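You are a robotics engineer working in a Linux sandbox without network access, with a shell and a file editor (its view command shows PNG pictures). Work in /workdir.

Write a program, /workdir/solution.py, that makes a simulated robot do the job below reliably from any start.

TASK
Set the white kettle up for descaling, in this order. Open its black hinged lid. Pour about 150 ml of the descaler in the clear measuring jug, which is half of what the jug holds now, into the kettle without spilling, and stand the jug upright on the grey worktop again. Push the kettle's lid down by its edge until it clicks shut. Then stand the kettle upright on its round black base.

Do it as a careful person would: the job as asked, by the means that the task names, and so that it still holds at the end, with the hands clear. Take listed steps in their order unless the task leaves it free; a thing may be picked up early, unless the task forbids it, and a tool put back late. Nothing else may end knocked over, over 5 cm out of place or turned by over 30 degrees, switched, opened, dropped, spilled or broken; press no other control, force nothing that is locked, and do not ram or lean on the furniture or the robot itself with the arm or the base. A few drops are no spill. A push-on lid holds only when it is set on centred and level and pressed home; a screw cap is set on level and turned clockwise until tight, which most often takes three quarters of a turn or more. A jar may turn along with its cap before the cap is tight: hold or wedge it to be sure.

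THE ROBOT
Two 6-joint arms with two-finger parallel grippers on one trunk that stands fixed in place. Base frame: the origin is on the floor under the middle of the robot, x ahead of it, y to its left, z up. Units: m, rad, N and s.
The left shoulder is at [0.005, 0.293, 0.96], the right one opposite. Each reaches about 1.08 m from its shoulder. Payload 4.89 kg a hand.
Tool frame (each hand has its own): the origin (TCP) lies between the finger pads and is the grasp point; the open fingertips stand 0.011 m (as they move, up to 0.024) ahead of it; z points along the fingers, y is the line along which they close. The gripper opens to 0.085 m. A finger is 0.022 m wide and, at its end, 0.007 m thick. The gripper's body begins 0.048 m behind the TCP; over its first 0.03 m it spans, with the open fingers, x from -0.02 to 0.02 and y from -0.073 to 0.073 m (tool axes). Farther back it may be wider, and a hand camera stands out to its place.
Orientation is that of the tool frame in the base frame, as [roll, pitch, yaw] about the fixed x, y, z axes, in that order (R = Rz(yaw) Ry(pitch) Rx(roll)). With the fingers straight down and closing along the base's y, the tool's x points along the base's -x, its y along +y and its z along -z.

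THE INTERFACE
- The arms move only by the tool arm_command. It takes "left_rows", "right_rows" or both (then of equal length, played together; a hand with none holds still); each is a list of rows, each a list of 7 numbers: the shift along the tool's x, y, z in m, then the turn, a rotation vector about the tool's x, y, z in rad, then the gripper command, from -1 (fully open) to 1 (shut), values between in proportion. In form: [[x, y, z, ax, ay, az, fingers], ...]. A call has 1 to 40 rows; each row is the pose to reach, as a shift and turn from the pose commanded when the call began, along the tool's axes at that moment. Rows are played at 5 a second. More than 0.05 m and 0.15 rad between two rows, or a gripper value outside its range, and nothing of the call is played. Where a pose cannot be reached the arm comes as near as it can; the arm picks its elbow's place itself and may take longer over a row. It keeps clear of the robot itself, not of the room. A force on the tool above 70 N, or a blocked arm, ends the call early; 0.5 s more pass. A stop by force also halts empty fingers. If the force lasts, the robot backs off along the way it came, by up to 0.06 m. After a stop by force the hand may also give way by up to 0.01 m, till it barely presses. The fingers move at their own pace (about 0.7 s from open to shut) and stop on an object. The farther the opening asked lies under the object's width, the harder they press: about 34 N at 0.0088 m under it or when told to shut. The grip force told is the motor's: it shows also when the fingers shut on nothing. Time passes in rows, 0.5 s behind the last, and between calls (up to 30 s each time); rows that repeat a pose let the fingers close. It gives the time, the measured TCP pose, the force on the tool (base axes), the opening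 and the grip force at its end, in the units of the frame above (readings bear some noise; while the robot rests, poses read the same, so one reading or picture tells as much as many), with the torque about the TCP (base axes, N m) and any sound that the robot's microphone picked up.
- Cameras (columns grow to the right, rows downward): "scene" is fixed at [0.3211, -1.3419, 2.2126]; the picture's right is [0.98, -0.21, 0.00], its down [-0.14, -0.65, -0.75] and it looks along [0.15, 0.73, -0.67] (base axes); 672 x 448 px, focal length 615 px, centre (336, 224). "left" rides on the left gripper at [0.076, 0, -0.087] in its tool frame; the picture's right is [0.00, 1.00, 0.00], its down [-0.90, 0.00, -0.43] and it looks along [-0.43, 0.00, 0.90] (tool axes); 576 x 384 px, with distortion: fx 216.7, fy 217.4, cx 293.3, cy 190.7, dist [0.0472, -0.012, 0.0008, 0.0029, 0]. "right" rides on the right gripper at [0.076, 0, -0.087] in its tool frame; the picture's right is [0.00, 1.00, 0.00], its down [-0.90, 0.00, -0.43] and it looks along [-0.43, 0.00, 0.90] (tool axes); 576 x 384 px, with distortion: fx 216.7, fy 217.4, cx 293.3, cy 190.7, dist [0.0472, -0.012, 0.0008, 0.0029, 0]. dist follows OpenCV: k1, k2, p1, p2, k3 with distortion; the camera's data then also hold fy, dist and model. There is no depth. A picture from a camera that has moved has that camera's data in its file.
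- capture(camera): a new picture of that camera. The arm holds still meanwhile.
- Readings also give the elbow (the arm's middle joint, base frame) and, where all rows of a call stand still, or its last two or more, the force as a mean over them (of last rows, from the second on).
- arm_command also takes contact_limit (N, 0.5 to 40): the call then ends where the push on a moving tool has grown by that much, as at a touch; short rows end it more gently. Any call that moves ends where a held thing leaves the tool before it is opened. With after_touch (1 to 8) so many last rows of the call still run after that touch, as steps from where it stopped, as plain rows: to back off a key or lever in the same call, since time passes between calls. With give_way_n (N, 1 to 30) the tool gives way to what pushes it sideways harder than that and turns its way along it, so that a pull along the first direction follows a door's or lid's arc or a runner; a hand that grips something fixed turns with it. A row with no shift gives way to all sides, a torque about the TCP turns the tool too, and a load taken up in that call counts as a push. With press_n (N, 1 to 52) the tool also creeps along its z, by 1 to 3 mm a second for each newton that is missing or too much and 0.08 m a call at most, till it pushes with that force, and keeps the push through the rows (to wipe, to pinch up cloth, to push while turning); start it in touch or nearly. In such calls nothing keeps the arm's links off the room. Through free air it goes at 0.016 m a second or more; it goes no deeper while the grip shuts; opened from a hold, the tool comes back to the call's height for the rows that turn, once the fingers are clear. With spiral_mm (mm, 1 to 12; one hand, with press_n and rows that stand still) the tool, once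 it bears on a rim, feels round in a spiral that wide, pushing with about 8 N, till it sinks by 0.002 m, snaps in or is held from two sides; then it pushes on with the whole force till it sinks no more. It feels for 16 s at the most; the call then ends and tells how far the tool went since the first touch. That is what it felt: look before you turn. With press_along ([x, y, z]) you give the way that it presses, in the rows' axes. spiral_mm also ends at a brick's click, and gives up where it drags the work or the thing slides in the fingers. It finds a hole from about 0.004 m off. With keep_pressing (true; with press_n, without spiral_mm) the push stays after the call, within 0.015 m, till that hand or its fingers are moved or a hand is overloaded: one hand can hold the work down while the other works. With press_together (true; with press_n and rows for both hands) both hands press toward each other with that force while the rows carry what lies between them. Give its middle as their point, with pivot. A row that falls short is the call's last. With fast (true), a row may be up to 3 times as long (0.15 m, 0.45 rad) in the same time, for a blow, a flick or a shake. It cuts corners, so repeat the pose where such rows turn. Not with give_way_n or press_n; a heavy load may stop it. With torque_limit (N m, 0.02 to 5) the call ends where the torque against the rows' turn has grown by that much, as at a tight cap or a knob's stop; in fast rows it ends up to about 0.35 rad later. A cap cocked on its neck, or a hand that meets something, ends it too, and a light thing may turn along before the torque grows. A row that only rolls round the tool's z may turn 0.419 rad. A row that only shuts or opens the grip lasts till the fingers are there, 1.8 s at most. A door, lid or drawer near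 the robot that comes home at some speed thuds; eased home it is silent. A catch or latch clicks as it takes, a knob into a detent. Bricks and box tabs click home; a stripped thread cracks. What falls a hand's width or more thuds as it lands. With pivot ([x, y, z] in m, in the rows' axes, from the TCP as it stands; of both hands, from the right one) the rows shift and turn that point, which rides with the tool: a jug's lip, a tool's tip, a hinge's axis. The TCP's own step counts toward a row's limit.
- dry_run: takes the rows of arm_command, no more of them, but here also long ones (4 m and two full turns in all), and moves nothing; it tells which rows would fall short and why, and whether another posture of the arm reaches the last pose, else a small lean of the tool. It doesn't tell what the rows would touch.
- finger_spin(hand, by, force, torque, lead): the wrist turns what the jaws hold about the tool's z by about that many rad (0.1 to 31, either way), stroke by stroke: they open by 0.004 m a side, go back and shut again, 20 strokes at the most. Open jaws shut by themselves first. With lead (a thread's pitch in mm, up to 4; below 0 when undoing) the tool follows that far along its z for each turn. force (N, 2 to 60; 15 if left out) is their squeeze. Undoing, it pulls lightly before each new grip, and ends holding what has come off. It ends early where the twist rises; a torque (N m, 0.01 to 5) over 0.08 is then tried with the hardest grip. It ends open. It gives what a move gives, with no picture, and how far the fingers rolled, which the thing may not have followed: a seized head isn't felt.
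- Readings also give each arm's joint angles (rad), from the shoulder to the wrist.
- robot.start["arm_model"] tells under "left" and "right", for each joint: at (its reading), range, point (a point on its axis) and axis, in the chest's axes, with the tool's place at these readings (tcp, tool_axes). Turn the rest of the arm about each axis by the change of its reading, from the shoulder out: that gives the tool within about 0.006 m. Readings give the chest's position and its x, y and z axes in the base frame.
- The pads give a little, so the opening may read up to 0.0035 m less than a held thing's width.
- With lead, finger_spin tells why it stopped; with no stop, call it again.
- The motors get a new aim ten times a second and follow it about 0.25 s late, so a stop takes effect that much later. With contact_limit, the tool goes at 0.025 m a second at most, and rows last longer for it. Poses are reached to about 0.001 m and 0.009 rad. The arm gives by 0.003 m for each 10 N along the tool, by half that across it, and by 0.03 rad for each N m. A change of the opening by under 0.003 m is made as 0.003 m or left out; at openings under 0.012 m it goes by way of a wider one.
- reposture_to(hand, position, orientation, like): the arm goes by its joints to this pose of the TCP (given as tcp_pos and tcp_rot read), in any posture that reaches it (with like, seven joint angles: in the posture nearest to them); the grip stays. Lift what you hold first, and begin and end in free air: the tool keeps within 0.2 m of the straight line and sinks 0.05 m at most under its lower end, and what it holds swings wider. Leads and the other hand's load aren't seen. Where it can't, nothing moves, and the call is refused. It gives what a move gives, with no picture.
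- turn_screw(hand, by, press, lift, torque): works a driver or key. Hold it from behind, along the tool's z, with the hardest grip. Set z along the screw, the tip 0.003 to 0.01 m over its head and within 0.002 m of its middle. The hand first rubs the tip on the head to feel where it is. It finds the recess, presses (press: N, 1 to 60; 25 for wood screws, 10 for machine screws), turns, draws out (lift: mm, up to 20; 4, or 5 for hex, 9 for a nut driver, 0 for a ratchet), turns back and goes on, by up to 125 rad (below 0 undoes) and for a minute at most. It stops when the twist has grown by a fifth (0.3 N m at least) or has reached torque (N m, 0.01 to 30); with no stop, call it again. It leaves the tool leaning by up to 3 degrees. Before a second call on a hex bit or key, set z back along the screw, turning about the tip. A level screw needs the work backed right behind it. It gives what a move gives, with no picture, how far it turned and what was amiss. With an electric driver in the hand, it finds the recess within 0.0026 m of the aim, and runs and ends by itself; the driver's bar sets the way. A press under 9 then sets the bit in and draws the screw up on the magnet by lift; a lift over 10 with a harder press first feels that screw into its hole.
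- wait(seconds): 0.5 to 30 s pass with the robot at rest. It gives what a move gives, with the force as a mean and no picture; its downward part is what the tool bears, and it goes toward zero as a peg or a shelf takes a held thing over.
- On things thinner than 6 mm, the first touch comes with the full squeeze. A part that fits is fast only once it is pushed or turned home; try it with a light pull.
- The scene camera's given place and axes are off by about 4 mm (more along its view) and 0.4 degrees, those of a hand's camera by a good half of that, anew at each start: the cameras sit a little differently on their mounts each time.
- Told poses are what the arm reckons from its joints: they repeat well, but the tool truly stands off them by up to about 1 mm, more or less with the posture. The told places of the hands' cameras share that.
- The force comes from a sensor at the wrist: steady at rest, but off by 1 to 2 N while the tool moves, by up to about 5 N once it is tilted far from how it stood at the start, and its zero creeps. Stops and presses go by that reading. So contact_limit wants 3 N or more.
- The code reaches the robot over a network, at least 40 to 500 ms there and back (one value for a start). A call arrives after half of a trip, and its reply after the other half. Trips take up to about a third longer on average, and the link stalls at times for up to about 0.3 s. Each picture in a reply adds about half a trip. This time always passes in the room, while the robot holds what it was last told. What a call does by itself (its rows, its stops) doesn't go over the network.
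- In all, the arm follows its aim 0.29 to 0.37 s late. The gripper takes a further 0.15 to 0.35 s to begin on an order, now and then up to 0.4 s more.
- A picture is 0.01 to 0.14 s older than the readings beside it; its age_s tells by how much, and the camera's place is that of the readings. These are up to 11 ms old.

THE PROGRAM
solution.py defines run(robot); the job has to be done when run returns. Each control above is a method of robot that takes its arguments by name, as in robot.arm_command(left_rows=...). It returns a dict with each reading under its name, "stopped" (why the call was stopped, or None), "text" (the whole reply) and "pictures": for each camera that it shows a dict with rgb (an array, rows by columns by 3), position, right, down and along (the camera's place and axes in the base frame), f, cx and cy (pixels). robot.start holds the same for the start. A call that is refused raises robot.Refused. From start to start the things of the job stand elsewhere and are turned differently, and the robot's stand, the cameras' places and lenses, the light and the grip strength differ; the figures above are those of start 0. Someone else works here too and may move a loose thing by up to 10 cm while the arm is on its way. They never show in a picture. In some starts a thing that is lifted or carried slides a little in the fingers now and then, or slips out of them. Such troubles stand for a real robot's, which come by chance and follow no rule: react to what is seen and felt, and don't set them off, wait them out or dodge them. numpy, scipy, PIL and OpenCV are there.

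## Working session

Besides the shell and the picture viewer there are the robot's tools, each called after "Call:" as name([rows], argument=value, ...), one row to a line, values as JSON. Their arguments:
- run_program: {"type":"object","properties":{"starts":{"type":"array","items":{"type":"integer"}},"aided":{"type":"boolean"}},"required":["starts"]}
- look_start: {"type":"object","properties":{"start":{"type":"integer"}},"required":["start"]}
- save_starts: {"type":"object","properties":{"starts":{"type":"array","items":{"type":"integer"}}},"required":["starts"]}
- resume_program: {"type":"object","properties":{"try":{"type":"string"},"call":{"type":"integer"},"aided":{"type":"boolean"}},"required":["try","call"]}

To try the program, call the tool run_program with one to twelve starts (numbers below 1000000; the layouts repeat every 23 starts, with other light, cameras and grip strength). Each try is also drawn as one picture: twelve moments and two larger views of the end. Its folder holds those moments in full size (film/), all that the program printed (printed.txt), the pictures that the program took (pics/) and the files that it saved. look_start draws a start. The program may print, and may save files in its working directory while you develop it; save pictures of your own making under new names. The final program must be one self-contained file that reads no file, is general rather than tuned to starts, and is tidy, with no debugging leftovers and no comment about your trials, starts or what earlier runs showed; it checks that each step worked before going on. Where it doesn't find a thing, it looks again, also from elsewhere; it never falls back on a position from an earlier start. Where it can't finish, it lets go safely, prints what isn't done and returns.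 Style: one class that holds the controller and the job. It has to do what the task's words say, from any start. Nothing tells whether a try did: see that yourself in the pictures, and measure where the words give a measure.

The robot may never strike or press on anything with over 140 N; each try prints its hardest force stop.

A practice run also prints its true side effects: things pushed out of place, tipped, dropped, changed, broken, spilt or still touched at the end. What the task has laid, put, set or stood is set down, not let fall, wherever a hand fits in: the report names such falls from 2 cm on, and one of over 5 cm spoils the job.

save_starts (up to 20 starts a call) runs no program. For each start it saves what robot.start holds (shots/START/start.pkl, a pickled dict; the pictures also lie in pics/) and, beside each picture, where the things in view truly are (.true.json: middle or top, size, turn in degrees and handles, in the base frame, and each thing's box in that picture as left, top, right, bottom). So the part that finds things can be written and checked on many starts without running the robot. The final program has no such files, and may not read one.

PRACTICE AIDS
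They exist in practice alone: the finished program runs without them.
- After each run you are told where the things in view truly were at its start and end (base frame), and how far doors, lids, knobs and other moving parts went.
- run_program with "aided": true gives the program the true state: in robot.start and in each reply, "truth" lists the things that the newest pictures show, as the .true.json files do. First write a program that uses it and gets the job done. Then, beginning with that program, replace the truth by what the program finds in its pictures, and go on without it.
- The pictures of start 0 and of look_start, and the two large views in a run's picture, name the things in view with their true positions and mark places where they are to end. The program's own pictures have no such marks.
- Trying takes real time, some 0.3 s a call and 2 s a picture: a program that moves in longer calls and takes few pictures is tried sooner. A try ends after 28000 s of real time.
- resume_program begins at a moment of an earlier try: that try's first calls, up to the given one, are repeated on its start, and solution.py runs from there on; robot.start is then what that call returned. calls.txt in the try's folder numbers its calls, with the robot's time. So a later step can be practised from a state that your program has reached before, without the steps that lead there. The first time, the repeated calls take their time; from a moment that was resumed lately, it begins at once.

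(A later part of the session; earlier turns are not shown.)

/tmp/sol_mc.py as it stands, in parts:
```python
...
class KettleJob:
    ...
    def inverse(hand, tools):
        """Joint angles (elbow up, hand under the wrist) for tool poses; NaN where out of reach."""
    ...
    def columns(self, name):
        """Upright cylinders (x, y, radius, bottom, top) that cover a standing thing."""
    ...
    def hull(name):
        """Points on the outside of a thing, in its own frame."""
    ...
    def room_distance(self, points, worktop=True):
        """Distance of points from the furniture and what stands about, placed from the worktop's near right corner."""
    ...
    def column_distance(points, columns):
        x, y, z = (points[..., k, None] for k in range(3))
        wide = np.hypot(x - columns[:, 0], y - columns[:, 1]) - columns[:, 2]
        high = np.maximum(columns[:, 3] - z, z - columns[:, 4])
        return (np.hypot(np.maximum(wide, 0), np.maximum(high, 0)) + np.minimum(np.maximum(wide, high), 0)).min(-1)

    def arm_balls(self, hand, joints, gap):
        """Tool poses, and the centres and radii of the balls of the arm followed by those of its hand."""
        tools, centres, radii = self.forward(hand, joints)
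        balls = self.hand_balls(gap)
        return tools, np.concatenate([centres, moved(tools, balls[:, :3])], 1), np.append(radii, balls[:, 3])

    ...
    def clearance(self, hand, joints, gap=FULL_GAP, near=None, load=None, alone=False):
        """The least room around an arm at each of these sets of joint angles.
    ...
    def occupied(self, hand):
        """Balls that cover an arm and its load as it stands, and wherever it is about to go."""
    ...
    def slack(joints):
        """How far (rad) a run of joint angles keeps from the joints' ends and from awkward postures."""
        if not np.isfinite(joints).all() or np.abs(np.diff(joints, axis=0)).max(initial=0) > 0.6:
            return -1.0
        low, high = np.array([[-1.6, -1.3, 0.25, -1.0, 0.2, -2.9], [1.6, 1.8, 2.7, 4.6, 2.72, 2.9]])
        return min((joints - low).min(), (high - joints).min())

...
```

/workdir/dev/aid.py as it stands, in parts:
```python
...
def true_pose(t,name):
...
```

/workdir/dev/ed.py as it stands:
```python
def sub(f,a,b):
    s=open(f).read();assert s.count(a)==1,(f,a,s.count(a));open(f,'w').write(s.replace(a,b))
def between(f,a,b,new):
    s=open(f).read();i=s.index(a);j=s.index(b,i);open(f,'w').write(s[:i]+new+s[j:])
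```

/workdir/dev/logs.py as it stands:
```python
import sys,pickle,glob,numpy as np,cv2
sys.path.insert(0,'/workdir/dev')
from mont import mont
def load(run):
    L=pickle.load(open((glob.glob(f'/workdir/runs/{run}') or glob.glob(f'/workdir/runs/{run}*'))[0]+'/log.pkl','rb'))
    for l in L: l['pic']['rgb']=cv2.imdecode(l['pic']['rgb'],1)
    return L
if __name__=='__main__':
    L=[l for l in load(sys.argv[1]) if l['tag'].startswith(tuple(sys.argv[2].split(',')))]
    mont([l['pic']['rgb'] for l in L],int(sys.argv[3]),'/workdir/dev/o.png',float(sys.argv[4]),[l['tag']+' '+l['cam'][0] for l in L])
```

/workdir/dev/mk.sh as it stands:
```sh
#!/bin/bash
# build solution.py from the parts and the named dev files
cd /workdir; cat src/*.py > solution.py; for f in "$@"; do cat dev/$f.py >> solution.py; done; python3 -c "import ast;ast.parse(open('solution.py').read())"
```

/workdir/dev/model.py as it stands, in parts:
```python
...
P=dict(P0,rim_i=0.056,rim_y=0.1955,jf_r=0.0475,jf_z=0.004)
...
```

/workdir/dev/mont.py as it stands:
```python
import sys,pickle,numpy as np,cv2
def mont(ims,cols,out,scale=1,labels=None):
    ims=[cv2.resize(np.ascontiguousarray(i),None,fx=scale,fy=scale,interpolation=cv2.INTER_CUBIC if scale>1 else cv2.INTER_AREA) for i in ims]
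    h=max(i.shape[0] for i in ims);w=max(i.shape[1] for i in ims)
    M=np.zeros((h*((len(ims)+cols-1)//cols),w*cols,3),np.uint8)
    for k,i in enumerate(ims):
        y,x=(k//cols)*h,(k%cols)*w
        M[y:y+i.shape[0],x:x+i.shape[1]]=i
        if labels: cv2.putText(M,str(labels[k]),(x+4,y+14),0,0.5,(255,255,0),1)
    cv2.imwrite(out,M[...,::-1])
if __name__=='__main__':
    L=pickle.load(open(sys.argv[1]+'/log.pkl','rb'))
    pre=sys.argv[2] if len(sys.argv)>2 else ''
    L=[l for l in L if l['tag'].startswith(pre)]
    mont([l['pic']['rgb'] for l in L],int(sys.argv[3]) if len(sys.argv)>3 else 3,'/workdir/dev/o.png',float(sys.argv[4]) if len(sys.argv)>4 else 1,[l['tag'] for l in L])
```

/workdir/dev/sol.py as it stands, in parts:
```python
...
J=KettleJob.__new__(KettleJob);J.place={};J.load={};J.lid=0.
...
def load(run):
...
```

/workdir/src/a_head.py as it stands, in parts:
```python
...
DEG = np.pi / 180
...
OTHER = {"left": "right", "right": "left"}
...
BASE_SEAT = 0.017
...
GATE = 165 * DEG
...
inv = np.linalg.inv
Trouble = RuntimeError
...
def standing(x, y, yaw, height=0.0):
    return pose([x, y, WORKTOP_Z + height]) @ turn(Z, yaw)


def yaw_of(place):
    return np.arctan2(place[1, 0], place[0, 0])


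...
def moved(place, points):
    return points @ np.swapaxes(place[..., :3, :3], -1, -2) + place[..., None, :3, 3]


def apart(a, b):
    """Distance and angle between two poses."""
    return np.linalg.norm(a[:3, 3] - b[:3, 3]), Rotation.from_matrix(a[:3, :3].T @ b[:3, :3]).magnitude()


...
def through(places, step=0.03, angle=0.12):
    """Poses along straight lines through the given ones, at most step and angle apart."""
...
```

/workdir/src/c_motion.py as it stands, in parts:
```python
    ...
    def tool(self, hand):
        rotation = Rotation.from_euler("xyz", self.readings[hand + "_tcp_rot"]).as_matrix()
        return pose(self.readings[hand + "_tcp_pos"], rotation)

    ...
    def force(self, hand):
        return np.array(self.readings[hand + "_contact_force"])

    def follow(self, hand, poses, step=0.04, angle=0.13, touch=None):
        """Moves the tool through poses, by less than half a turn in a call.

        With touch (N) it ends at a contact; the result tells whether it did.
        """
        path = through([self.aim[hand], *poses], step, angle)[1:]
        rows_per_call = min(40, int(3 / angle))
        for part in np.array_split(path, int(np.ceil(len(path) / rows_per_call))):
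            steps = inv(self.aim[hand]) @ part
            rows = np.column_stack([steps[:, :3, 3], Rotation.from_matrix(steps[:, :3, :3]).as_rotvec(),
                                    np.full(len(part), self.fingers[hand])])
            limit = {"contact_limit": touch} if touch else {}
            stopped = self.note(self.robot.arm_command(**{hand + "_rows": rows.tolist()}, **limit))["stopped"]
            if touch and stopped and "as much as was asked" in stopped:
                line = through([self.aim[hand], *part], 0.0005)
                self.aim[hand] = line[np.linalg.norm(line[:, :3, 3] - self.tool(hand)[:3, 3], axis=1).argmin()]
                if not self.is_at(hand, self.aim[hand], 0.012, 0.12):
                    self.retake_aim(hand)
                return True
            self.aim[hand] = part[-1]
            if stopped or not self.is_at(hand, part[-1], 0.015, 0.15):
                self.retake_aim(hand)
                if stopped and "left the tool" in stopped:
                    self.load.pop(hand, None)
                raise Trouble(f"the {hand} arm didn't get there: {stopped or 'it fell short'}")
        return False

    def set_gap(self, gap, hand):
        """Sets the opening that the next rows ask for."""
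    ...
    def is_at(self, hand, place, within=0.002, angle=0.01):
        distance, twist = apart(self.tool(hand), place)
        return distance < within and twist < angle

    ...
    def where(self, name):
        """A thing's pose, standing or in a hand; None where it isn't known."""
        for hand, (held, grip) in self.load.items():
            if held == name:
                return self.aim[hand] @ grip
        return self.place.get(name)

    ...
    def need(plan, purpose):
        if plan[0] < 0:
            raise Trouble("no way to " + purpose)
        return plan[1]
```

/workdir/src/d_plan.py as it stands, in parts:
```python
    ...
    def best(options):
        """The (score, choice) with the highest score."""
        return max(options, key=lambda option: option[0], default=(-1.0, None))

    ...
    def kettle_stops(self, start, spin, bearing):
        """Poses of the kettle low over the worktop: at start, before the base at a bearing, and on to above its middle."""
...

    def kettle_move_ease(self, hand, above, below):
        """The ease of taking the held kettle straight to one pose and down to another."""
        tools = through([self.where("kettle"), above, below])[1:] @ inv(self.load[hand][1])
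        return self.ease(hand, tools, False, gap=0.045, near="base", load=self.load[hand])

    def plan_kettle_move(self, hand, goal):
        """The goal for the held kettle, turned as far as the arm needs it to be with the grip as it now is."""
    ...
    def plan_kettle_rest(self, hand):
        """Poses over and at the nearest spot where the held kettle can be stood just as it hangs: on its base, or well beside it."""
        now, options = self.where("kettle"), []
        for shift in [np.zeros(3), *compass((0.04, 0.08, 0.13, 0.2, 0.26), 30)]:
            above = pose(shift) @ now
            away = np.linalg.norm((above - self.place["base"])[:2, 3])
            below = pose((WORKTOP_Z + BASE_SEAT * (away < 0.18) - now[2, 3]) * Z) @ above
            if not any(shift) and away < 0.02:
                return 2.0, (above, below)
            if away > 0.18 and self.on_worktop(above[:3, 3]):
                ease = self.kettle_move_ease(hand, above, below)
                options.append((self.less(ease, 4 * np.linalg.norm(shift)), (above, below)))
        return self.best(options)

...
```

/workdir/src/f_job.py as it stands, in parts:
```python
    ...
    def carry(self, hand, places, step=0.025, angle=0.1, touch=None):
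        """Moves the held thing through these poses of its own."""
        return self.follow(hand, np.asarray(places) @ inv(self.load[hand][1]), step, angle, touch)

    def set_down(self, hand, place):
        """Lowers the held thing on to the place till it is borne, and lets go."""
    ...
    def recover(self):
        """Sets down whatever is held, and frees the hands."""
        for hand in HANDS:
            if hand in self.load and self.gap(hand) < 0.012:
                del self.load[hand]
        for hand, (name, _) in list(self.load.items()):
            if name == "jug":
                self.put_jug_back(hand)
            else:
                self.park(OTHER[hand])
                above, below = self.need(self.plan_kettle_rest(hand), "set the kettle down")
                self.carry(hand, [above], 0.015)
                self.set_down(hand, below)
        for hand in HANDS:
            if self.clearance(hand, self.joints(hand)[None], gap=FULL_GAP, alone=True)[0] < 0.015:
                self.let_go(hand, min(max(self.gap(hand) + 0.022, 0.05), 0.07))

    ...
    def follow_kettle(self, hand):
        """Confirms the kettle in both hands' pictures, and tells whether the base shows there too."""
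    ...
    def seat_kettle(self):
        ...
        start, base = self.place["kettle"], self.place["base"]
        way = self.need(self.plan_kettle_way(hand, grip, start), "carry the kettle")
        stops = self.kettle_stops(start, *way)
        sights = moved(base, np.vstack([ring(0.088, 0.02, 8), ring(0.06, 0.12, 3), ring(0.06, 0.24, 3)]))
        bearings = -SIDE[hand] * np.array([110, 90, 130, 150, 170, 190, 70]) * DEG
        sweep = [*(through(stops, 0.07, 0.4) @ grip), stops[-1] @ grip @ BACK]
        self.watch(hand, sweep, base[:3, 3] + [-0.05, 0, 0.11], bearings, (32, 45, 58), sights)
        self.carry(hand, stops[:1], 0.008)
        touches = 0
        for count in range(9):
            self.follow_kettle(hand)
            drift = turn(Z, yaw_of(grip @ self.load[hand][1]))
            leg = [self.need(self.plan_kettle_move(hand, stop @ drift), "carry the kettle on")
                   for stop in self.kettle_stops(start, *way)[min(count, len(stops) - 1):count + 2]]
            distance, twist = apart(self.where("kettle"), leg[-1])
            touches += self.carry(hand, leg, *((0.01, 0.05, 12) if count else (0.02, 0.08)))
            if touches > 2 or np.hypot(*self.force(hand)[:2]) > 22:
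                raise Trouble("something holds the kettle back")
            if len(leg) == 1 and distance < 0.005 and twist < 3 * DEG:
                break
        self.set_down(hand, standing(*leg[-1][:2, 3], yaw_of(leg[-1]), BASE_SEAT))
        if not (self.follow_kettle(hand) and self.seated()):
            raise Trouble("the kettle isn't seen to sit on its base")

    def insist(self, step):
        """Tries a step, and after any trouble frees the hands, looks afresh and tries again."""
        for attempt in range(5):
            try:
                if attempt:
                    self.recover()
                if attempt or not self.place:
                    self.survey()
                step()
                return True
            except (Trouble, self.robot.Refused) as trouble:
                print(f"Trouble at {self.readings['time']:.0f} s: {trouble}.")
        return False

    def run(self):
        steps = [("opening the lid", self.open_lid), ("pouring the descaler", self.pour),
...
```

```bash
cd /workdir; cat > /tmp/t.py <<'EOF'
import sys;sys.path.insert(0,'/workdir/dev')
from sol import *
for run in sys.argv[1:]:
    L=load(run);print(run)
    for i,l in enumerate(L):
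        if l['tag'].startswith('seat_kettle/follow') and l['cam']=='right' or i==len(L)-1:
            t=l['truth'];K=true_pose(t,'kettle');b=t['kettle base'];B=np.array(b.get('top') or b['centre']);P=np.array(t['kettle plug']['centre'])
            pl=moved(inv(K),P[None]+[[-0.018,-0.02,-0.02]])[0]
            print(i,'base',B[:2],b['yaw']-90*('top' not in b),'K-B',((K[:3,3]-B*[1,1,0]-0.91*Z)*1000).round(),'tilt',(K[:2,2]/DEG).round(1),'yaw %.0f'%(yaw_of(K)/DEG),'plug gap %.0f'%((np.hypot(*pl[:2])-0.078+0.104*pl[2])*1000),'F',l['readings']['right_contact_force'],t['kettle base cord']['centre'])
EOF
python3 /tmp/t.py 046_start82 046_start85 046_start105 046_start108
```

```text
046_start82
53 base [ 0.85  -0.078] 11.0 K-B [-387.   81.   43.] tilt [-0.3 -0.3] yaw -40 plug gap 402 F [2.6, -2.5, -14.0] [0.854, -0.068, 0.975]
55 base [ 0.85  -0.078] 11.0 K-B [-184.   49.   43.] tilt [1.  0.9] yaw -69 plug gap 197 F [2.4, -2.0, -14.7] [0.854, -0.068, 0.975]
57 base [ 0.852 -0.077] 11.0 K-B [-84.  17.  40.] tilt [1.2 0.7] yaw -81 plug gap 101 F [2.1, -1.4, -14.1] [0.858, -0.069, 0.972]
59 base [ 0.872 -0.074] 21.0 K-B [-51. -11.  48.] tilt [6.3 0.7] yaw -70 plug gap 56 F [0.0, -0.7, -14.2] [0.884, -0.078, 0.967]
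61 base [ 0.872 -0.05 ] 41.0 K-B [-14. -25.  34.] tilt [ 3.4 -0.3] yaw -67 plug gap 27 F [0.7, -1.3, -12.1] [0.903, -0.067, 0.959]
63 base [ 0.872 -0.034] 56.0 K-B [  6. -16.  27.] tilt [-1.3  0.3] yaw -67 plug gap 3 F [0.9, -3.7, -15.7] [0.917, -0.054, 0.957]
65 base [ 0.872 -0.034] 56.0 K-B [ 1. -3. 29.] tilt [-1.7 -0.1] yaw -64 plug gap 2 F [1.4, -3.4, -14.6] [0.915, -0.051, 0.956]
67 base [ 0.872 -0.033] 57.0 K-B [ 0. -2. 29.] tilt [-1.4 -0.3] yaw -63 plug gap 1 F [-6.6, -10.6, -16.9] [0.915, -0.049, 0.956]
69 base [ 0.872 -0.031] 58.0 K-B [-0. -2. 28.] tilt [-1.7 -0.5] yaw -61 plug gap 2 F [0.8, -3.5, -14.8] [0.915, -0.047, 0.955]
046_start85
38 base [ 0.876 -0.101] -2.0 K-B [-345. -101.   49.] tilt [ 1.4 -1.3] yaw -42 plug gap 403 F [2.3, -0.2, -16.3] [0.885, -0.094, 0.975]
40 base [ 0.876 -0.101] -2.0 K-B [-174.   57.   45.] tilt [-1.  -1.4] yaw -59 plug gap 214 F [1.7, 0.3, -15.8] [0.885, -0.094, 0.975]
42 base [ 0.878 -0.1  ] -2.0 K-B [-82.  15.  44.] tilt [0.5 0.8] yaw -63 plug gap 119 F [0.8, 1.2, -15.8] [0.889, -0.096, 0.972]
44 base [ 0.903 -0.098] 9.0 K-B [-34.  -3.  48.] tilt [4.4 1. ] yaw -62 plug gap 44 F [-0.4, 0.9, -15.6] [0.917, -0.106, 0.964]
46 base [ 0.922 -0.097] 18.0 K-B [-30.  -6.  34.] tilt [2.5 0.3] yaw -59 plug gap 28 F [0.2, 2.1, -13.3] [0.936, -0.107, 0.959]
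48 base [ 0.922 -0.086] 25.0 K-B [-19. -22.  32.] tilt [3.3 0.6] yaw -52 plug gap 20 F [-0.2, 0.6, -14.3] [0.942, -0.104, 0.958]
50 base [ 0.921 -0.075] 38.0 K-B [ -3. -23.  28.] tilt [ 0.1 -0.1] yaw -57 plug gap 8 F [-2.9, 1.8, -15.5] [0.954, -0.102, 0.958]
56 base [ 0.913 -0.084] 33.0 K-B [-161.  -92.   49.] tilt [ 1.1 -2.1] yaw -62 plug gap 189 F [1.4, 0.8, -16.0] [0.94, -0.102, 0.958]
58 base [ 0.913 -0.084] 33.0 K-B [-173.   47.   45.] tilt [-0.5 -0.5] yaw -83 plug gap 175 F [1.0, 1.8, -15.3] [0.94, -0.102, 0.958]
64 base [ 0.913 -0.084] 33.0 K-B [-214.  -20.   49.] tilt [-0.2 -2.3] yaw -82 plug gap 218 F [1.0, 1.9, -15.2] [0.94, -0.102, 0.958]
66 base [ 0.913 -0.084] 33.0 K-B [-177.   45.   44.] tilt [0.6 0.1] yaw -85 plug gap 178 F [1.4, 1.3, -15.4] [0.94, -0.102, 0.958]
68 base [ 0.913 -0.084] 33.0 K-B [-76.  19.  46.] tilt [ 1.5 -0.7] yaw -85 plug gap 74 F [0.8, 1.4, -15.3] [0.94, -0.102, 0.958]
70 base [ 0.913 -0.084] 33.0 K-B [-16.  -1.  43.] tilt [0.6 0.4] yaw -84 plug gap 20 F [1.0, 1.9, -14.9] [0.941, -0.103, 0.958]
72 base [ 0.913 -0.084] 33.0 K-B [-13.  -6.  31.] tilt [2.2 0.6] yaw -81 plug gap 16 F [-0.1, 1.9, -13.4] [0.942, -0.104, 0.958]
74 base [ 0.915 -0.083] 35.0 K-B [-13.  -8.  30.] tilt [1.7 0.6] yaw -78 plug gap 16 F [-0.4, 1.5, -14.6] [0.944, -0.103, 0.957]
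76 base [ 0.92  -0.081] 37.0 K-B [-11. -10.  29.] tilt [1.7 0.8] yaw -76 plug gap 9 F [-0.4, 1.2, -14.7] [0.95, -0.101, 0.957]
78 base [ 0.921 -0.08 ] 38.0 K-B [-12.  -8.  30.] tilt [ 1.5 -0.2] yaw -72 plug gap 9 F [-0.6, 0.9, -14.9] [0.951, -0.099, 0.956]
80 base [ 0.922 -0.077] 40.0 K-B [-7. -8. 30.] tilt [1.  0.8] yaw -71 plug gap 3 F [-1.7, 0.4, -14.6] [0.954, -0.097, 0.957]
82 base [ 0.922 -0.072] 44.0 K-B [-4. -9. 21.] tilt [-3.1  1.4] yaw -69 plug gap 7 F [2.0, 1.5, 0.3] [0.957, -0.094, 0.956]
046_start105
38 base [ 0.85  -0.078] 11.0 K-B [-383.   76.   34.] tilt [-2.9  2.9] yaw -41 plug gap 401 F [1.5, -1.7, -15.3] [0.854, -0.068, 0.975]
40 base [ 0.85  -0.078] 11.0 K-B [-182.   47.   41.] tilt [0.8 1.6] yaw -70 plug gap 196 F [1.0, -0.9, -15.0] [0.854, -0.068, 0.975]
42 base [ 0.852 -0.077] 11.0 K-B [-87.  15.  41.] tilt [1.6 0.7] yaw -79 plug gap 105 F [-0.1, -0.6, -14.3] [0.857, -0.07, 0.974]
44 base [ 0.872 -0.075] 22.0 K-B [-51.  -9.  48.] tilt [5.3 0.7] yaw -70 plug gap 58 F [-1.8, 0.7, -12.2] [0.884, -0.079, 0.967]
46 base [ 0.872 -0.052] 39.0 K-B [-16. -26.  35.] tilt [ 3.1 -0.3] yaw -64 plug gap 32 F [-1.5, -0.4, -10.4] [0.901, -0.068, 0.959]
48 base [ 0.872 -0.036] 53.0 K-B [ -1. -15.  30.] tilt [1.4 1.2] yaw -65 plug gap 3 F [-1.4, -3.5, -13.8] [0.912, -0.055, 0.956]
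50 base [ 0.872 -0.036] 53.0 K-B [-6.  1. 31.] tilt [0.5 0.3] yaw -65 plug gap 3 F [-0.5, -3.7, -13.9] [0.91, -0.051, 0.956]
52 base [ 0.871 -0.036] 53.0 K-B [-8.  2. 22.] tilt [-1.1  0.1] yaw -63 plug gap 9 F [1.3, -1.2, 1.3] [0.91, -0.052, 0.955]
55 base [ 0.871 -0.036] 53.0 K-B [-8.  2. 22.] tilt [-1.1  0.1] yaw -63 plug gap 9 F [0.5, -0.8, -0.7] [0.91, -0.052, 0.955]
046_start108
39 base [ 0.876 -0.1  ] -2.0 K-B [-332. -106.   35.] tilt [-2.5  2.8] yaw -43 plug gap 396 F [2.7, -1.1, -14.6] [0.886, -0.094, 0.975]
41 base [ 0.876 -0.1  ] -2.0 K-B [-183.   47.   39.] tilt [0.9 1.8] yaw -58 plug gap 220 F [2.4, -0.5, -13.4] [0.886, -0.094, 0.975]
43 base [ 0.877 -0.1  ] -2.0 K-B [-84.  17.  45.] tilt [1.1 1. ] yaw -63 plug gap 120 F [1.3, -0.2, -13.7] [0.888, -0.096, 0.973]
45 base [ 0.899 -0.097] 6.0 K-B [-39. -10.  45.] tilt [3.3 0.5] yaw -57 plug gap 58 F [1.1, -0.2, -12.1] [0.912, -0.102, 0.963]
47 base [ 0.92 -0.09] 14.0 K-B [-31.  -8.  33.] tilt [ 2.4 -0.6] yaw -55 plug gap 30 F [1.7, -0.5, -9.9] [0.931, -0.098, 0.957]
49 base [ 0.922 -0.083] 15.0 K-B [-23. -16.  32.] tilt [4.2 1.1] yaw -51 plug gap 17 F [-1.4, -1.4, -10.6] [0.936, -0.094, 0.956]
```

```bash
cd /workdir; grep -A12 FOLLOW runs/046_start85/events.txt | cut -c1-1100 | head -16; awk '$2>315 && $2<350' runs/046_start85/calls.txt
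```

```text
  342 FOLLOW the right arm didn't get there: it fell short right from [[-0.26  0.46  2.07  3.74  0.95  0.19]] to [[-0.38  0.29  2.26  3.72  0.85  0.13]] at [-0.33  0.32  0.    2.29  3.86  0.93  0.21] other [-1.   -0.38  1.39  1.01  1.57 -1.  ] 'time: 342.3\nleft_tcp_pos: [0.3196, 0.5789, 1.3204]\nleft_tcp_rot: [3.142, -0.003, 3.141]\nleft_contact_force: [0.5, 0.1, 0.2]\nleft_moment: [0.01, 0.04, 0.01]\nleft_finger_gap: 0.0851\nleft_gripper_force: 0.1\nleft_joint angles: [-1.004, -0.38, 0.0, 1.391, 1.009, 1.574, -1.002]\nleft_elbow: [-0.0189, 0.283' 
 [[-0.38  0.29  2.26  3.72  0.85  0.13]]
  342 RECOVER
  366 search survey/look 53 base q0.47/80 err [-2 -2 0|0.0 0.0 -28.0]
  366 search survey/look 53 kettle q0.45/354 err [-1 -2 0|0.0 0.0 0.8]
  366 search survey/look 53 jug q0.50/300 err [1 1 0|0.0 0.0 -0.8]
  366 lid 0 q0.05/49 -0.0
  378 fit take/reach_for 54 kettle q0.64/55 mv [0 4 1|-0.0 -0.0 -2.3] err [-1 2 1|-0.0 -0.0 -1.5]
  395 fit seat_kettle/follow_kettle 56 kettle* q0.47/132 mv [-4 -2 4|0.4 2.1 1.0] err [-1 0 0|0.4 -0.2 -1.1] gap36.9/37
  395 fit seat_kettle/follow_kettle 56 base q0.59/52 mv [-2 1 1|-0.0 0.0 -2.8] err [-2 0 1|-0.0 0.0 -30.8]
  400 fit seat_kettle/follow_kettle 58 kettle* q0.49/113 mv [2 6 -1|1.8 -0.5 -0.6] err [1 1 0|1.2 -0.9 -0.4] gap36.9/37
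  400 fit seat_kettle/follow_kettle 58 base q0.43/64 mv [-1 0 1|-0.1 -0.0 -1.7] err [-3 1 1|-0.1 -0.0 -32.5]
  400 RECOVER
133 317.2 s arm_command
134 320.8 s arm_command
135 324.2 s arm_command
136 327.9 s arm_command
137 329.1 s arm_command
138 331.1 s arm_command
139 332.7 s arm_command
140 336.6 s arm_command
141 338.4 s arm_command
142 342.3 s arm_command
143 345.8 s arm_command
144 348.7 s arm_command
145 349.0 s capture
```

```bash
cd /workdir; cat > /tmp/t.py <<'EOF'
import sys;sys.path.insert(0,'/workdir/dev')
from sol import *
l=load('046_start85')[52];J.place=dict(l['place']);J.corner=l['corner'];J.readings=l['readings']
for j in [-0.26,0.46,2.07,3.74,0.95,0.19],[-0.38,0.29,2.26,3.72,0.85,0.13],[-0.33,0.32,2.29,3.86,0.93,0.21]:
    t,c,r=J.arm_balls('right',np.array([j]),0.045)
    d=(J.room_distance(c)-r)[0][4:];k=np.argsort(d)[:3]
    print(t[0,:3,3],t[0,:3,2],[('%.0f@%d'%(d[i]*1000,i+4),c[0,i+4].round(3)) for i in k], {n:'%.0f'%((J.column_distance(c,J.columns(n))-r)[0,:20].min()*1000) for n in J.place})
EOF
python3 /tmp/t.py
```

```text
[ 0.7426 -0.3173  1.0439] [ 0.885   0.3665 -0.2872] [('39@15', array([ 0.487, -0.395,  1.001])), ('58@14', array([ 0.475, -0.468,  1.02 ])), ('58@29', array([ 0.625, -0.35 ,  0.996]))] {'base': '336', 'kettle': '115', 'jug': '299'}
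[ 0.6765 -0.35    1.063 ] [ 0.8872  0.3563 -0.2931] [('61@15', array([ 0.418, -0.419,  1.023])), ('78@29', array([ 0.559, -0.381,  1.016])), ('80@14', array([ 0.398, -0.49 ,  1.042]))] {'base': '408', 'kettle': '183', 'jug': '327'}
[ 0.6688 -0.3339  1.0592] [ 0.9134  0.3191 -0.2528] [('45@15', array([ 0.412, -0.399,  1.007])), ('64@14', array([ 0.394, -0.471,  1.026])), ('66@13', array([ 0.374, -0.528,  1.026]))] {'base': '400', 'kettle': '176', 'jug': '304'}
```

```bash
cd /workdir/src; cat > /tmp/e6.py <<'EOF'
import sys;sys.path.insert(0,'/workdir/dev')
from ed import *
between('c_motion.py','''            if touch and stopped and "as much as was asked" in stopped:''','''        return False

    def set_gap''','''            self.aim[hand] = part[-1]
            if stopped or not self.is_at(hand, part[-1], 0.015, 0.15):
                self.aim[hand] = self.tool(hand)
                if touch and "as much as was asked" in str(stopped):
                    return True
                if "left the tool" in str(stopped):
                    self.load.pop(hand, None)
                raise Trouble(f"the {hand} arm didn't get there: {stopped or 'it fell short'}")
''')
between('f_job.py','''        touches = 0
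''','''        self.set_down(hand, standing(*leg''','''        touches = 0
        for count in range(9):
            self.follow_kettle(hand)
            leg = [self.need(self.plan_kettle_move(hand, stop), "carry the kettle on")
                   for stop in self.kettle_stops(start, *way)[min(count, len(stops) - 1):count + 2]]
            distance, twist = apart(self.where("kettle"), leg[-1])
            touches += self.carry(hand, leg, *((0.01, 0.05, 12) if count else (0.02, 0.08)))
            if touches > 2 or np.hypot(*self.force(hand)[:2]) > 22:
                raise Trouble("something holds the kettle back")
            if len(leg) == 1 and max(distance / 0.005, twist / (3 * DEG)) < count / 2 - 1:
                break
''')
sub('d_plan.py','''if not any(shift) and away < 0.02:''','''if not any(shift) and away < 0.045:''')
EOF
python3 /tmp/e6.py; cd ..; sed -n '/def plan_kettle_rest/,/def plan_carrying/p' src/d_plan.py
```

```text
    def plan_kettle_rest(self, hand):
        """Poses over and at the nearest spot where the held kettle can be stood just as it hangs: on its base, or well beside it."""
        now, options = self.where("kettle"), []
        for shift in [np.zeros(3), *compass((0.04, 0.08, 0.13, 0.2, 0.26), 30)]:
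            above = pose(shift) @ now
            away = np.linalg.norm((above - self.place["base"])[:2, 3])
            below = pose((WORKTOP_Z + BASE_SEAT * (away < 0.18) - now[2, 3]) * Z) @ above
            if not any(shift) and away < 0.045:
                return 2.0, (above, below)
            if away > 0.18 and self.on_worktop(above[:3, 3]):
                ease = self.kettle_move_ease(hand, above, below)
                options.append((self.less(ease, 4 * np.linalg.norm(shift)), (above, below)))
        return self.best(options)

    def plan_carrying(self):
```

```bash
cd /workdir/src; cat > /tmp/e7.py <<'EOF'
import sys;sys.path.insert(0,'/workdir/dev')
from ed import *
sub('d_plan.py','''            if not any(shift) and away < 0.045:
                return 2.0, (above, below)
''','''            if not any(shift):
                options.append((2.0 if away < 0.045 else -0.5, (above, below)))
''')
sub('d_plan.py','''(above, below)))
        return self.best(options)
''','''(above, below)))
        return self.best(options)[1]
''')
sub('f_job.py','''self.need(self.plan_kettle_rest(hand), "set the kettle down")''','''self.plan_kettle_rest(hand)''')
EOF
python3 /tmp/e7.py; cd ..; cat > /tmp/t.py <<'EOF'
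import sys;sys.path.insert(0,'/workdir/dev')
from sol import *
def detail(hand,tools,load):
    q=J.inverse(hand,tools);t,c,r=J.arm_balls(hand,q,0.045);pts=moved(t@load[1],J.hull('kettle'))
    o,sz=J.occupied(OTHER[hand])
    return dict(slack=J.slack(q),room=(J.room_distance(c[:,4:])-r[4:]).min(),load=J.room_distance(pts,False).min(),jug=(J.column_distance(c,J.columns('jug'))-r).min(),lj=J.column_distance(pts,J.columns('jug')).min(),base=(J.column_distance(c,J.columns('base'))-r)[:,:20].min(),
      other=(cdist(c.reshape(-1,3),o).reshape(len(c),len(r),-1)-r[:,None]-sz-0.01).min(),all=J.clearance(hand,q,0.045,'base',load).min())
for run,i,k in ('046_start85',58,1),('046_start108',49,5):
    l=load(run)[i];J.place=dict(l['place']);J.corner=l['corner'];J.readings=l['readings'];J.aim=dict(l['aim']);J.reserved={};J.lid=0
    K=true_pose(l['truth'],'kettle');J.load={'right':('kettle',inv(J.aim['right'])@K)}
    st=J.kettle_stops(J.place['kettle'],yaw_of(K)-yaw_of(J.place['kettle']),GATE)
    for s in st[min(k,4):k+2]:
        low=standing(*s[:2,3],yaw_of(s),BASE_SEAT)
        print(run,J.plan_kettle_move('right',s)[0],{a:round(b*1000) for a,b in detail('right',through([K,s,low])[1:]@inv(J.load['right'][1]),J.load['right']).items()})
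EOF
python3 /tmp/t.py
```

```text
046_start85 0.308193701711036 {'slack': 814, 'room': 51, 'load': 4, 'jug': 107, 'lj': 97, 'base': 230, 'other': 263, 'all': 4}
046_start85 0.40243016705794665 {'slack': 884, 'room': 51, 'load': 5, 'jug': 106, 'lj': 127, 'base': 171, 'other': 251, 'all': 5}
046_start108 -1.0 {'slack': 791, 'room': 1, 'load': 13, 'jug': 229, 'lj': 286, 'base': 109, 'other': 211, 'all': 1}
```

```bash
cd /workdir/src; cat > /tmp/e8.py <<'EOF'
import sys;sys.path.insert(0,'/workdir/dev')
from ed import *
sub('d_plan.py','''    def kettle_move_ease(self, hand, above, below):''','''    def kettle_move_ease(self, hand, above, below, load=None):''')
sub('d_plan.py','''gap=0.045, near="base", load=self.load[hand])''','''gap=0.045, near="base", load=load)''')
sub('d_plan.py','''self.kettle_move_ease(hand, above, below)
''','''self.kettle_move_ease(hand, above, below, self.load[hand])
''')
EOF
python3 /tmp/e8.py; cd ..; dev/mk.sh aid; python3 dev/mock.py 13 16 | tr '\n' ' '; dev/mk.sh aid x4
```

```text
13: slide4 W Poured 150 ml of 300 ml. W Done.   sim 210 calls 84 cpu 6.7 16: slide4 W Poured 150 ml of 300 ml. W Done.   sim 219 calls 87 cpu 8.7 
```

Call:
run_program(starts=[82,85,108,59,128,131], aided=true)

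```text
start 82: the program ran to its end; ended at 202 s after 83 calls; force stops 0; side effects: none; picture: runs/047_start82/film.png
truly, at the start (base frame, m): kettle lid middle [0.436, -0.038, 1.109], turned to -0.0 degrees (shut 0.0, open 82.0); measuring jug middle [0.431, 0.192, 0.982], turned -23.0 degrees; kettle middle [0.464, -0.039, 1.008], turned -1.0 degrees; sink unit worktop top [0.649, -0.025, 0.91], turned -90.0 degrees; kettle base top [0.85, -0.078, 0.927], turned 11.0 degrees; kettle switch middle [0.487, -0.136, 0.932], turned to -0.0 degrees (shut 0.0, open 14.0)
truly, at the end (base frame, m): kettle lid middle [0.858, -0.075, 1.131], turned to -0.0 degrees (shut 0.0, open 82.0); measuring jug middle [0.431, 0.192, 0.982], turned -23.0 degrees; kettle middle [0.876, -0.098, 1.031], turned -49.0 degrees; sink unit worktop top [0.649, -0.025, 0.91], turned -90.0 degrees; kettle switch middle [0.819, -0.181, 0.957], turned to 0.0 degrees (shut 0.0, open 14.0); kettle plug middle [0.949, 0.01, 1.08], turned -90.0 degrees; kettle base cord middle [0.905, -0.066, 0.957]; kettle base middle [0.868, -0.05, 0.921], turned 138.0 degrees; top left spares cabinet drawer middle [0.875, -0.504, 0.941], slid to 0.0 (shut 0.0, open 0.117)
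truly, parts that move: kettle lid turns from 0 (shut) to 82 (open) degrees: -0 at the start, -0 to -0 on the way, -0 at the end; kettle switch turns from 0 (shut) to 14 (open) degrees: -0 at the start, -0 to -0 on the way, 0 at the end; tap spout turns from 0 (shut) to 60 (open) degrees: 0 at the start, 0 to 0 on the way, 0 at the end; top left spares cabinet drawer slides from 0 (shut) to 117 (open) mm: 0 at the start, 0 to 0 on the way, 0 at the end; middle left spares cabinet drawer slides from 0 (shut) to 117 (open) mm: 0 at the start, 0 to 0 on the way, 0 at the end; bottom left spares cabinet drawer slides from 0 (shut) to 117 (open) mm: 0 at the start, 0 to 0 on the way, 0 at the end; top middle spares cabinet drawer slides from 0 (shut) to 117 (open) mm: 0 at the start, 0 to 0 on the way, 0 at the end; middle middle spares cabinet drawer slides from 0 (shut) to 117 (open) mm: 0 at the start, 0 to 0 on the way, 0 at the end
Trouble at 76 s: something holds the kettle back.
Trouble at 90 s: the hand caught on something as it drew back.
Trouble at 115 s: no way to carry the kettle.
Trouble at 138 s: no way to carry the kettle.
Trouble at 178 s: the hand met something on its way to the kettle.
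base [0.868, -0.05, 0.921] 138.0 kettle [ 0.857 -0.078  0.933] tilt 0.8 cord [0.905, -0.066, 0.957]

start 85: the program crashed; ended at 254 s after 110 calls; force stops 0; side effects: kettle is still touched; picture: runs/047_start85/film.png
truly, at the start (base frame, m): kettle lid middle [0.535, -0.199, 1.109], turned to -0.0 degrees (shut 0.0, open 82.0); measuring jug middle [0.525, 0.055, 0.982], turned -86.0 degrees; kettle middle [0.532, -0.171, 1.008], turned 97.0 degrees; sink unit worktop top [0.699, -0.075, 0.91], turned -90.0 degrees; kettle base top [0.876, -0.101, 0.927], turned -2.0 degrees
truly, at the end (base frame, m): kettle lid middle [0.88, -0.076, 1.132], turned to -0.0 degrees (shut 0.0, open 82.0); measuring jug middle [0.525, 0.055, 0.982], turned -86.0 degrees; kettle middle [0.849, -0.072, 1.032], turned 172.0 degrees; sink unit worktop top [0.699, -0.075, 0.91], turned -90.0 degrees; kettle switch middle [0.837, 0.027, 0.957], turned to 0.0 degrees (shut 0.0, open 14.0); kettle base cord middle [0.929, -0.07, 0.955]; kettle base middle [0.922, -0.061, 0.921], turned 93.0 degrees; kettle plug middle [0.999, -0.04, 1.08], turned -90.0 degrees; crumpled cloth middle [0.773, 0.121, 0.942], turned -150.0 degrees; washing-up liquid middle [0.941, 0.165, 1.022], turned -80.0 degrees
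truly, parts that move: kettle lid turns from 0 (shut) to 82 (open) degrees: -0 at the start, -0 to -0 on the way, -0 at the end; kettle switch turns from 0 (shut) to 14 (open) degrees: -0 at the start, -0 to -0 on the way, 0 at the end; top sink unit drawer slides from 0 (shut) to 475 (open) mm: 0 at the start, 0 to 0 on the way, 0 at the end; second sink unit drawer slides from 0 (shut) to 475 (open) mm: 0 at the start, 0 to 0 on the way, 0 at the end; tap spout turns from 0 (shut) to 60 (open) degrees: 0 at the start, 0 to 0 on the way, 0 at the end; tap lever turns from 0 (shut) to 40 (open) degrees: -0 at the start, -0 to -0 on the way, -0 at the end
Trouble at 126 s: something holds the kettle back.
Trouble at 228 s: something holds the kettle back.
Trouble at 243 s: the hand caught on something as it drew back.
Trouble at 247 s: the hand caught on something as it drew back.
Trouble at 251 s: the hand caught on something as it drew back.
Traceback (most recent call last):
  File "solution.py", line 1522, in run
    s.insist(s.seat_kettle);s.recover();s.survey()
                            ~~~~~~~~~^^
  File "solution.py", line 1461, in recover
    s.say('RECOVER');super().recover()
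                     ~~~~~~~~~~~~~~~^^
  File "solution.py", line 1197, in recover
    self.let_go(hand, min(max(self.gap(hand) + 0.022, 0.05), 0.07))
    ~~~~~~~~~~~^^^^^^^^^^^^^^^^^^^^^^^^^^^^^^^^^^^^^^^^^^^^^^^^^^^^
  File "solution.py", line 1143, in let_go
    raise Trouble("the hand caught on something as it drew back")
RuntimeError: the hand caught on something as it drew back

start 108: the program ran to its end; ended at 257 s after 127 calls; force stops 0; side effects: none; picture: runs/047_start108/film.png
truly, at the start (base frame, m): kettle lid middle [0.535, -0.199, 1.109], turned to -0.0 degrees (shut 0.0, open 82.0); measuring jug middle [0.525, 0.055, 0.982], turned -86.0 degrees; kettle middle [0.532, -0.171, 1.008], turned 98.0 degrees; sink unit worktop top [0.699, -0.075, 0.91], turned -90.0 degrees; kettle base top [0.876, -0.1, 0.927], turned -2.0 degrees
truly, at the end (base frame, m): kettle lid middle [0.889, -0.078, 1.133], turned to -0.0 degrees (shut 0.0, open 82.0); measuring jug middle [0.525, 0.055, 0.982], turned -86.0 degrees; kettle middle [0.865, -0.071, 1.032], turned 168.0 degrees; sink unit worktop top [0.699, -0.075, 0.91], turned -90.0 degrees; crumpled cloth middle [0.773, 0.121, 0.942], turned -150.0 degrees; washing-up liquid middle [0.941, 0.165, 1.022], turned -80.0 degrees; kettle switch middle [0.863, 0.029, 0.957], turned to 0.0 degrees (shut 0.0, open 14.0)
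truly, parts that move: kettle lid turns from 0 (shut) to 82 (open) degrees: -0 at the start, -0 to -0 on the way, -0 at the end; kettle switch turns from 0 (shut) to 14 (open) degrees: -0 at the start, -0 to -0 on the way, 0 at the end; top sink unit drawer slides from 0 (shut) to 475 (open) mm: 0 at the start, 0 to 0 on the way, 0 at the end; second sink unit drawer slides from 0 (shut) to 475 (open) mm: 0 at the start, 0 to 0 on the way, 0 at the end; tap spout turns from 0 (shut) to 60 (open) degrees: 0 at the start, 0 to 0 on the way, 0 at the end; tap lever turns from 0 (shut) to 40 (open) degrees: -0 at the start, -0 to -0 on the way, -0 at the end
Trouble at 111 s: something holds the kettle back.
Trouble at 204 s: something holds the kettle back.
Trouble at 218 s: the hand caught on something as it drew back.
Trouble at 221 s: the hand caught on something as it drew back.
Trouble at 223 s: the hand caught on something as it drew back.
base [0.922, -0.062, 0.927] 90.0 kettle [ 0.896 -0.077  0.935] tilt 1.9 cord [0.929, -0.068, 0.955]

start 59: the program ran to its end; ended at 129 s after 54 calls; force stops 0; side effects: none; picture: runs/047_start59/film.png
truly, at the start (base frame, m): kettle lid middle [0.436, -0.038, 1.109], turned to -0.0 degrees (shut 0.0, open 82.0); measuring jug middle [0.431, 0.192, 0.982], turned -23.0 degrees; kettle middle [0.464, -0.039, 1.008], turned -1.0 degrees; sink unit worktop top [0.649, -0.025, 0.91], turned -90.0 degrees; kettle base top [0.85, -0.078, 0.927], turned 11.0 degrees; kettle switch middle [0.487, -0.136, 0.932], turned to -0.0 degrees (shut 0.0, open 14.0)
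truly, at the end (base frame, m): kettle lid middle [0.867, -0.051, 1.128], turned to -0.0 degrees (shut 0.0, open 82.0); measuring jug middle [0.431, 0.192, 0.982], turned -23.0 degrees; kettle middle [0.884, -0.078, 1.028], turned -61.0 degrees; sink unit worktop top [0.649, -0.025, 0.91], turned -90.0 degrees; kettle switch middle [0.815, -0.149, 0.952], turned to 0.0 degrees (shut 0.0, open 14.0); kettle plug middle [0.949, 0.01, 1.08], turned -90.0 degrees; kettle base cord middle [0.922, -0.072, 0.959]; kettle base middle [0.872, -0.057, 0.921], turned 154.0 degrees; top left spares cabinet drawer middle [0.875, -0.504, 0.941], slid to 0.0 (shut 0.0, open 0.117)
truly, parts that move: kettle lid turns from 0 (shut) to 82 (open) degrees: -0 at the start, -0 to -0 on the way, -0 at the end; kettle switch turns from 0 (shut) to 14 (open) degrees: -0 at the start, -0 to -0 on the way, 0 at the end; tap spout turns from 0 (shut) to 60 (open) degrees: 0 at the start, 0 to 0 on the way, 0 at the end; top left spares cabinet drawer slides from 0 (shut) to 117 (open) mm: 0 at the start, 0 to 0 on the way, 0 at the end; middle left spares cabinet drawer slides from 0 (shut) to 117 (open) mm: 0 at the start, 0 to 0 on the way, 0 at the end; top middle spares cabinet drawer slides from 0 (shut) to 117 (open) mm: 0 at the start, 0 to 0 on the way, 0 at the end
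base [0.872, -0.057, 0.921] 154.0 kettle [ 0.873 -0.055  0.93 ] tilt 2.1 cord [0.922, -0.072, 0.959]

start 128: the program ran to its end; ended at 142 s after 61 calls; force stops 0; side effects: none; picture: runs/047_start128/film.png
truly, at the start (base frame, m): kettle lid middle [0.436, -0.038, 1.109], turned to -0.0 degrees (shut 0.0, open 82.0); measuring jug middle [0.431, 0.192, 0.982], turned -23.0 degrees; kettle middle [0.464, -0.039, 1.008], turned -1.0 degrees; sink unit worktop top [0.649, -0.025, 0.91], turned -90.0 degrees; kettle base top [0.85, -0.078, 0.927], turned 11.0 degrees
truly, at the end (base frame, m): kettle lid middle [0.868, -0.052, 1.128], turned to -0.0 degrees (shut 0.0, open 82.0); measuring jug middle [0.431, 0.192, 0.982], turned -23.0 degrees; kettle middle [0.886, -0.079, 1.029], turned -61.0 degrees; sink unit worktop top [0.649, -0.025, 0.91], turned -90.0 degrees; box of wood screws middle [0.861, -0.37, 1.506], turned -90.0 degrees; kettle switch middle [0.818, -0.149, 0.951], turned to 0.0 degrees (shut 0.0, open 14.0); kettle plug middle [0.949, 0.01, 1.08], turned -90.0 degrees; kettle base cord middle [0.922, -0.063, 0.957]; kettle base middle [0.872, -0.047, 0.921], turned 152.0 degrees; top left spares cabinet drawer middle [0.875, -0.504, 0.941], slid to 0.0 (shut 0.0, open 0.117)
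truly, parts that move: kettle lid turns from 0 (shut) to 82 (open) degrees: -0 at the start, -0 to -0 on the way, -0 at the end; kettle switch turns from 0 (shut) to 14 (open) degrees: -0 at the start, -0 to -0 on the way, 0 at the end; tap spout turns from 0 (shut) to 60 (open) degrees: 0 at the start, 0 to 0 on the way, 0 at the end; top left spares cabinet drawer slides from 0 (shut) to 117 (open) mm: 0 at the start, 0 to 0 on the way, 0 at the end
Trouble at 86 s: the kettle isn't seen to sit on its base.
base [0.872, -0.047, 0.921] 152.0 kettle [ 0.876 -0.056  0.93 ] tilt 2.9 cord [0.922, -0.063, 0.957]

start 131: the program crashed; ended at 240 s after 113 calls; force stops 0; side effects: kettle is still touched; picture: runs/047_start131/film.png
truly, at the start (base frame, m): kettle lid middle [0.535, -0.199, 1.109], turned to -0.0 degrees (shut 0.0, open 82.0); measuring jug middle [0.525, 0.055, 0.982], turned -86.0 degrees; kettle middle [0.532, -0.171, 1.008], turned 97.0 degrees; sink unit worktop top [0.699, -0.075, 0.91], turned -90.0 degrees; kettle base top [0.876, -0.101, 0.927], turned -2.0 degrees
truly, at the end (base frame, m): kettle lid middle [0.889, -0.057, 1.134], turned to -0.0 degrees (shut 0.0, open 82.0); measuring jug middle [0.525, 0.055, 0.982], turned -86.0 degrees; kettle middle [0.867, -0.046, 1.032], turned 155.0 degrees; sink unit worktop top [0.699, -0.075, 0.91], turned -90.0 degrees; kettle switch middle [0.888, 0.051, 0.955], turned to 0.0 degrees (shut 0.0, open 14.0); kettle base cord middle [0.931, -0.071, 0.955]; crumpled cloth middle [0.773, 0.121, 0.942], turned -150.0 degrees; kettle plug middle [0.999, -0.04, 1.08], turned -90.0 degrees; kettle base middle [0.922, -0.06, 0.922], turned 91.0 degrees; washing-up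 liquid middle [0.941, 0.165, 1.022], turned -80.0 degrees
truly, parts that move: kettle lid turns from 0 (shut) to 82 (open) degrees: -0 at the start, -0 to -0 on the way, -0 at the end; kettle switch turns from 0 (shut) to 14 (open) degrees: -0 at the start, -0 to -0 on the way, 0 at the end; top sink unit drawer slides from 0 (shut) to 475 (open) mm: 0 at the start, 0 to 0 on the way, 0 at the end; second sink unit drawer slides from 0 (shut) to 475 (open) mm: 0 at the start, 0 to 0 on the way, 0 at the end; tap spout turns from 0 (shut) to 60 (open) degrees: 0 at the start, 0 to 0 on the way, 0 at the end; tap lever turns from 0 (shut) to 40 (open) degrees: -0 at the start, -0 to -0 on the way, -0 at the end; top left spares cabinet drawer slides from 0 (shut) to 117 (open) mm: 0 at the start, 0 to 0 on the way, 0 at the end; middle left spares cabinet drawer slides from 0 (shut) to 117 (open) mm: 0 at the start, 0 to 0 on the way, 0 at the end
Trouble at 116 s: something holds the kettle back.
Trouble at 132 s: the hand caught on something as it drew back.
Trouble at 218 s: something holds the kettle back.
Trouble at 233 s: the hand caught on something as it drew back.
Trouble at 237 s: the hand caught on something as it drew back.
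Traceback (most recent call last):
  File "solution.py", line 1522, in run
    s.insist(s.seat_kettle);s.recover();s.survey()
                            ~~~~~~~~~^^
  File "solution.py", line 1461, in recover
    s.say('RECOVER');super().recover()
                     ~~~~~~~~~~~~~~~^^
  File "solution.py", line 1197, in recover
    self.let_go(hand, min(max(self.gap(hand) + 0.022, 0.05), 0.07))
    ~~~~~~~~~~~^^^^^^^^^^^^^^^^^^^^^^^^^^^^^^^^^^^^^^^^^^^^^^^^^^^^
  File "solution.py", line 1143, in let_go
    raise Trouble("the hand caught on something as it drew back")
RuntimeError: the hand caught on something as it drew back
```

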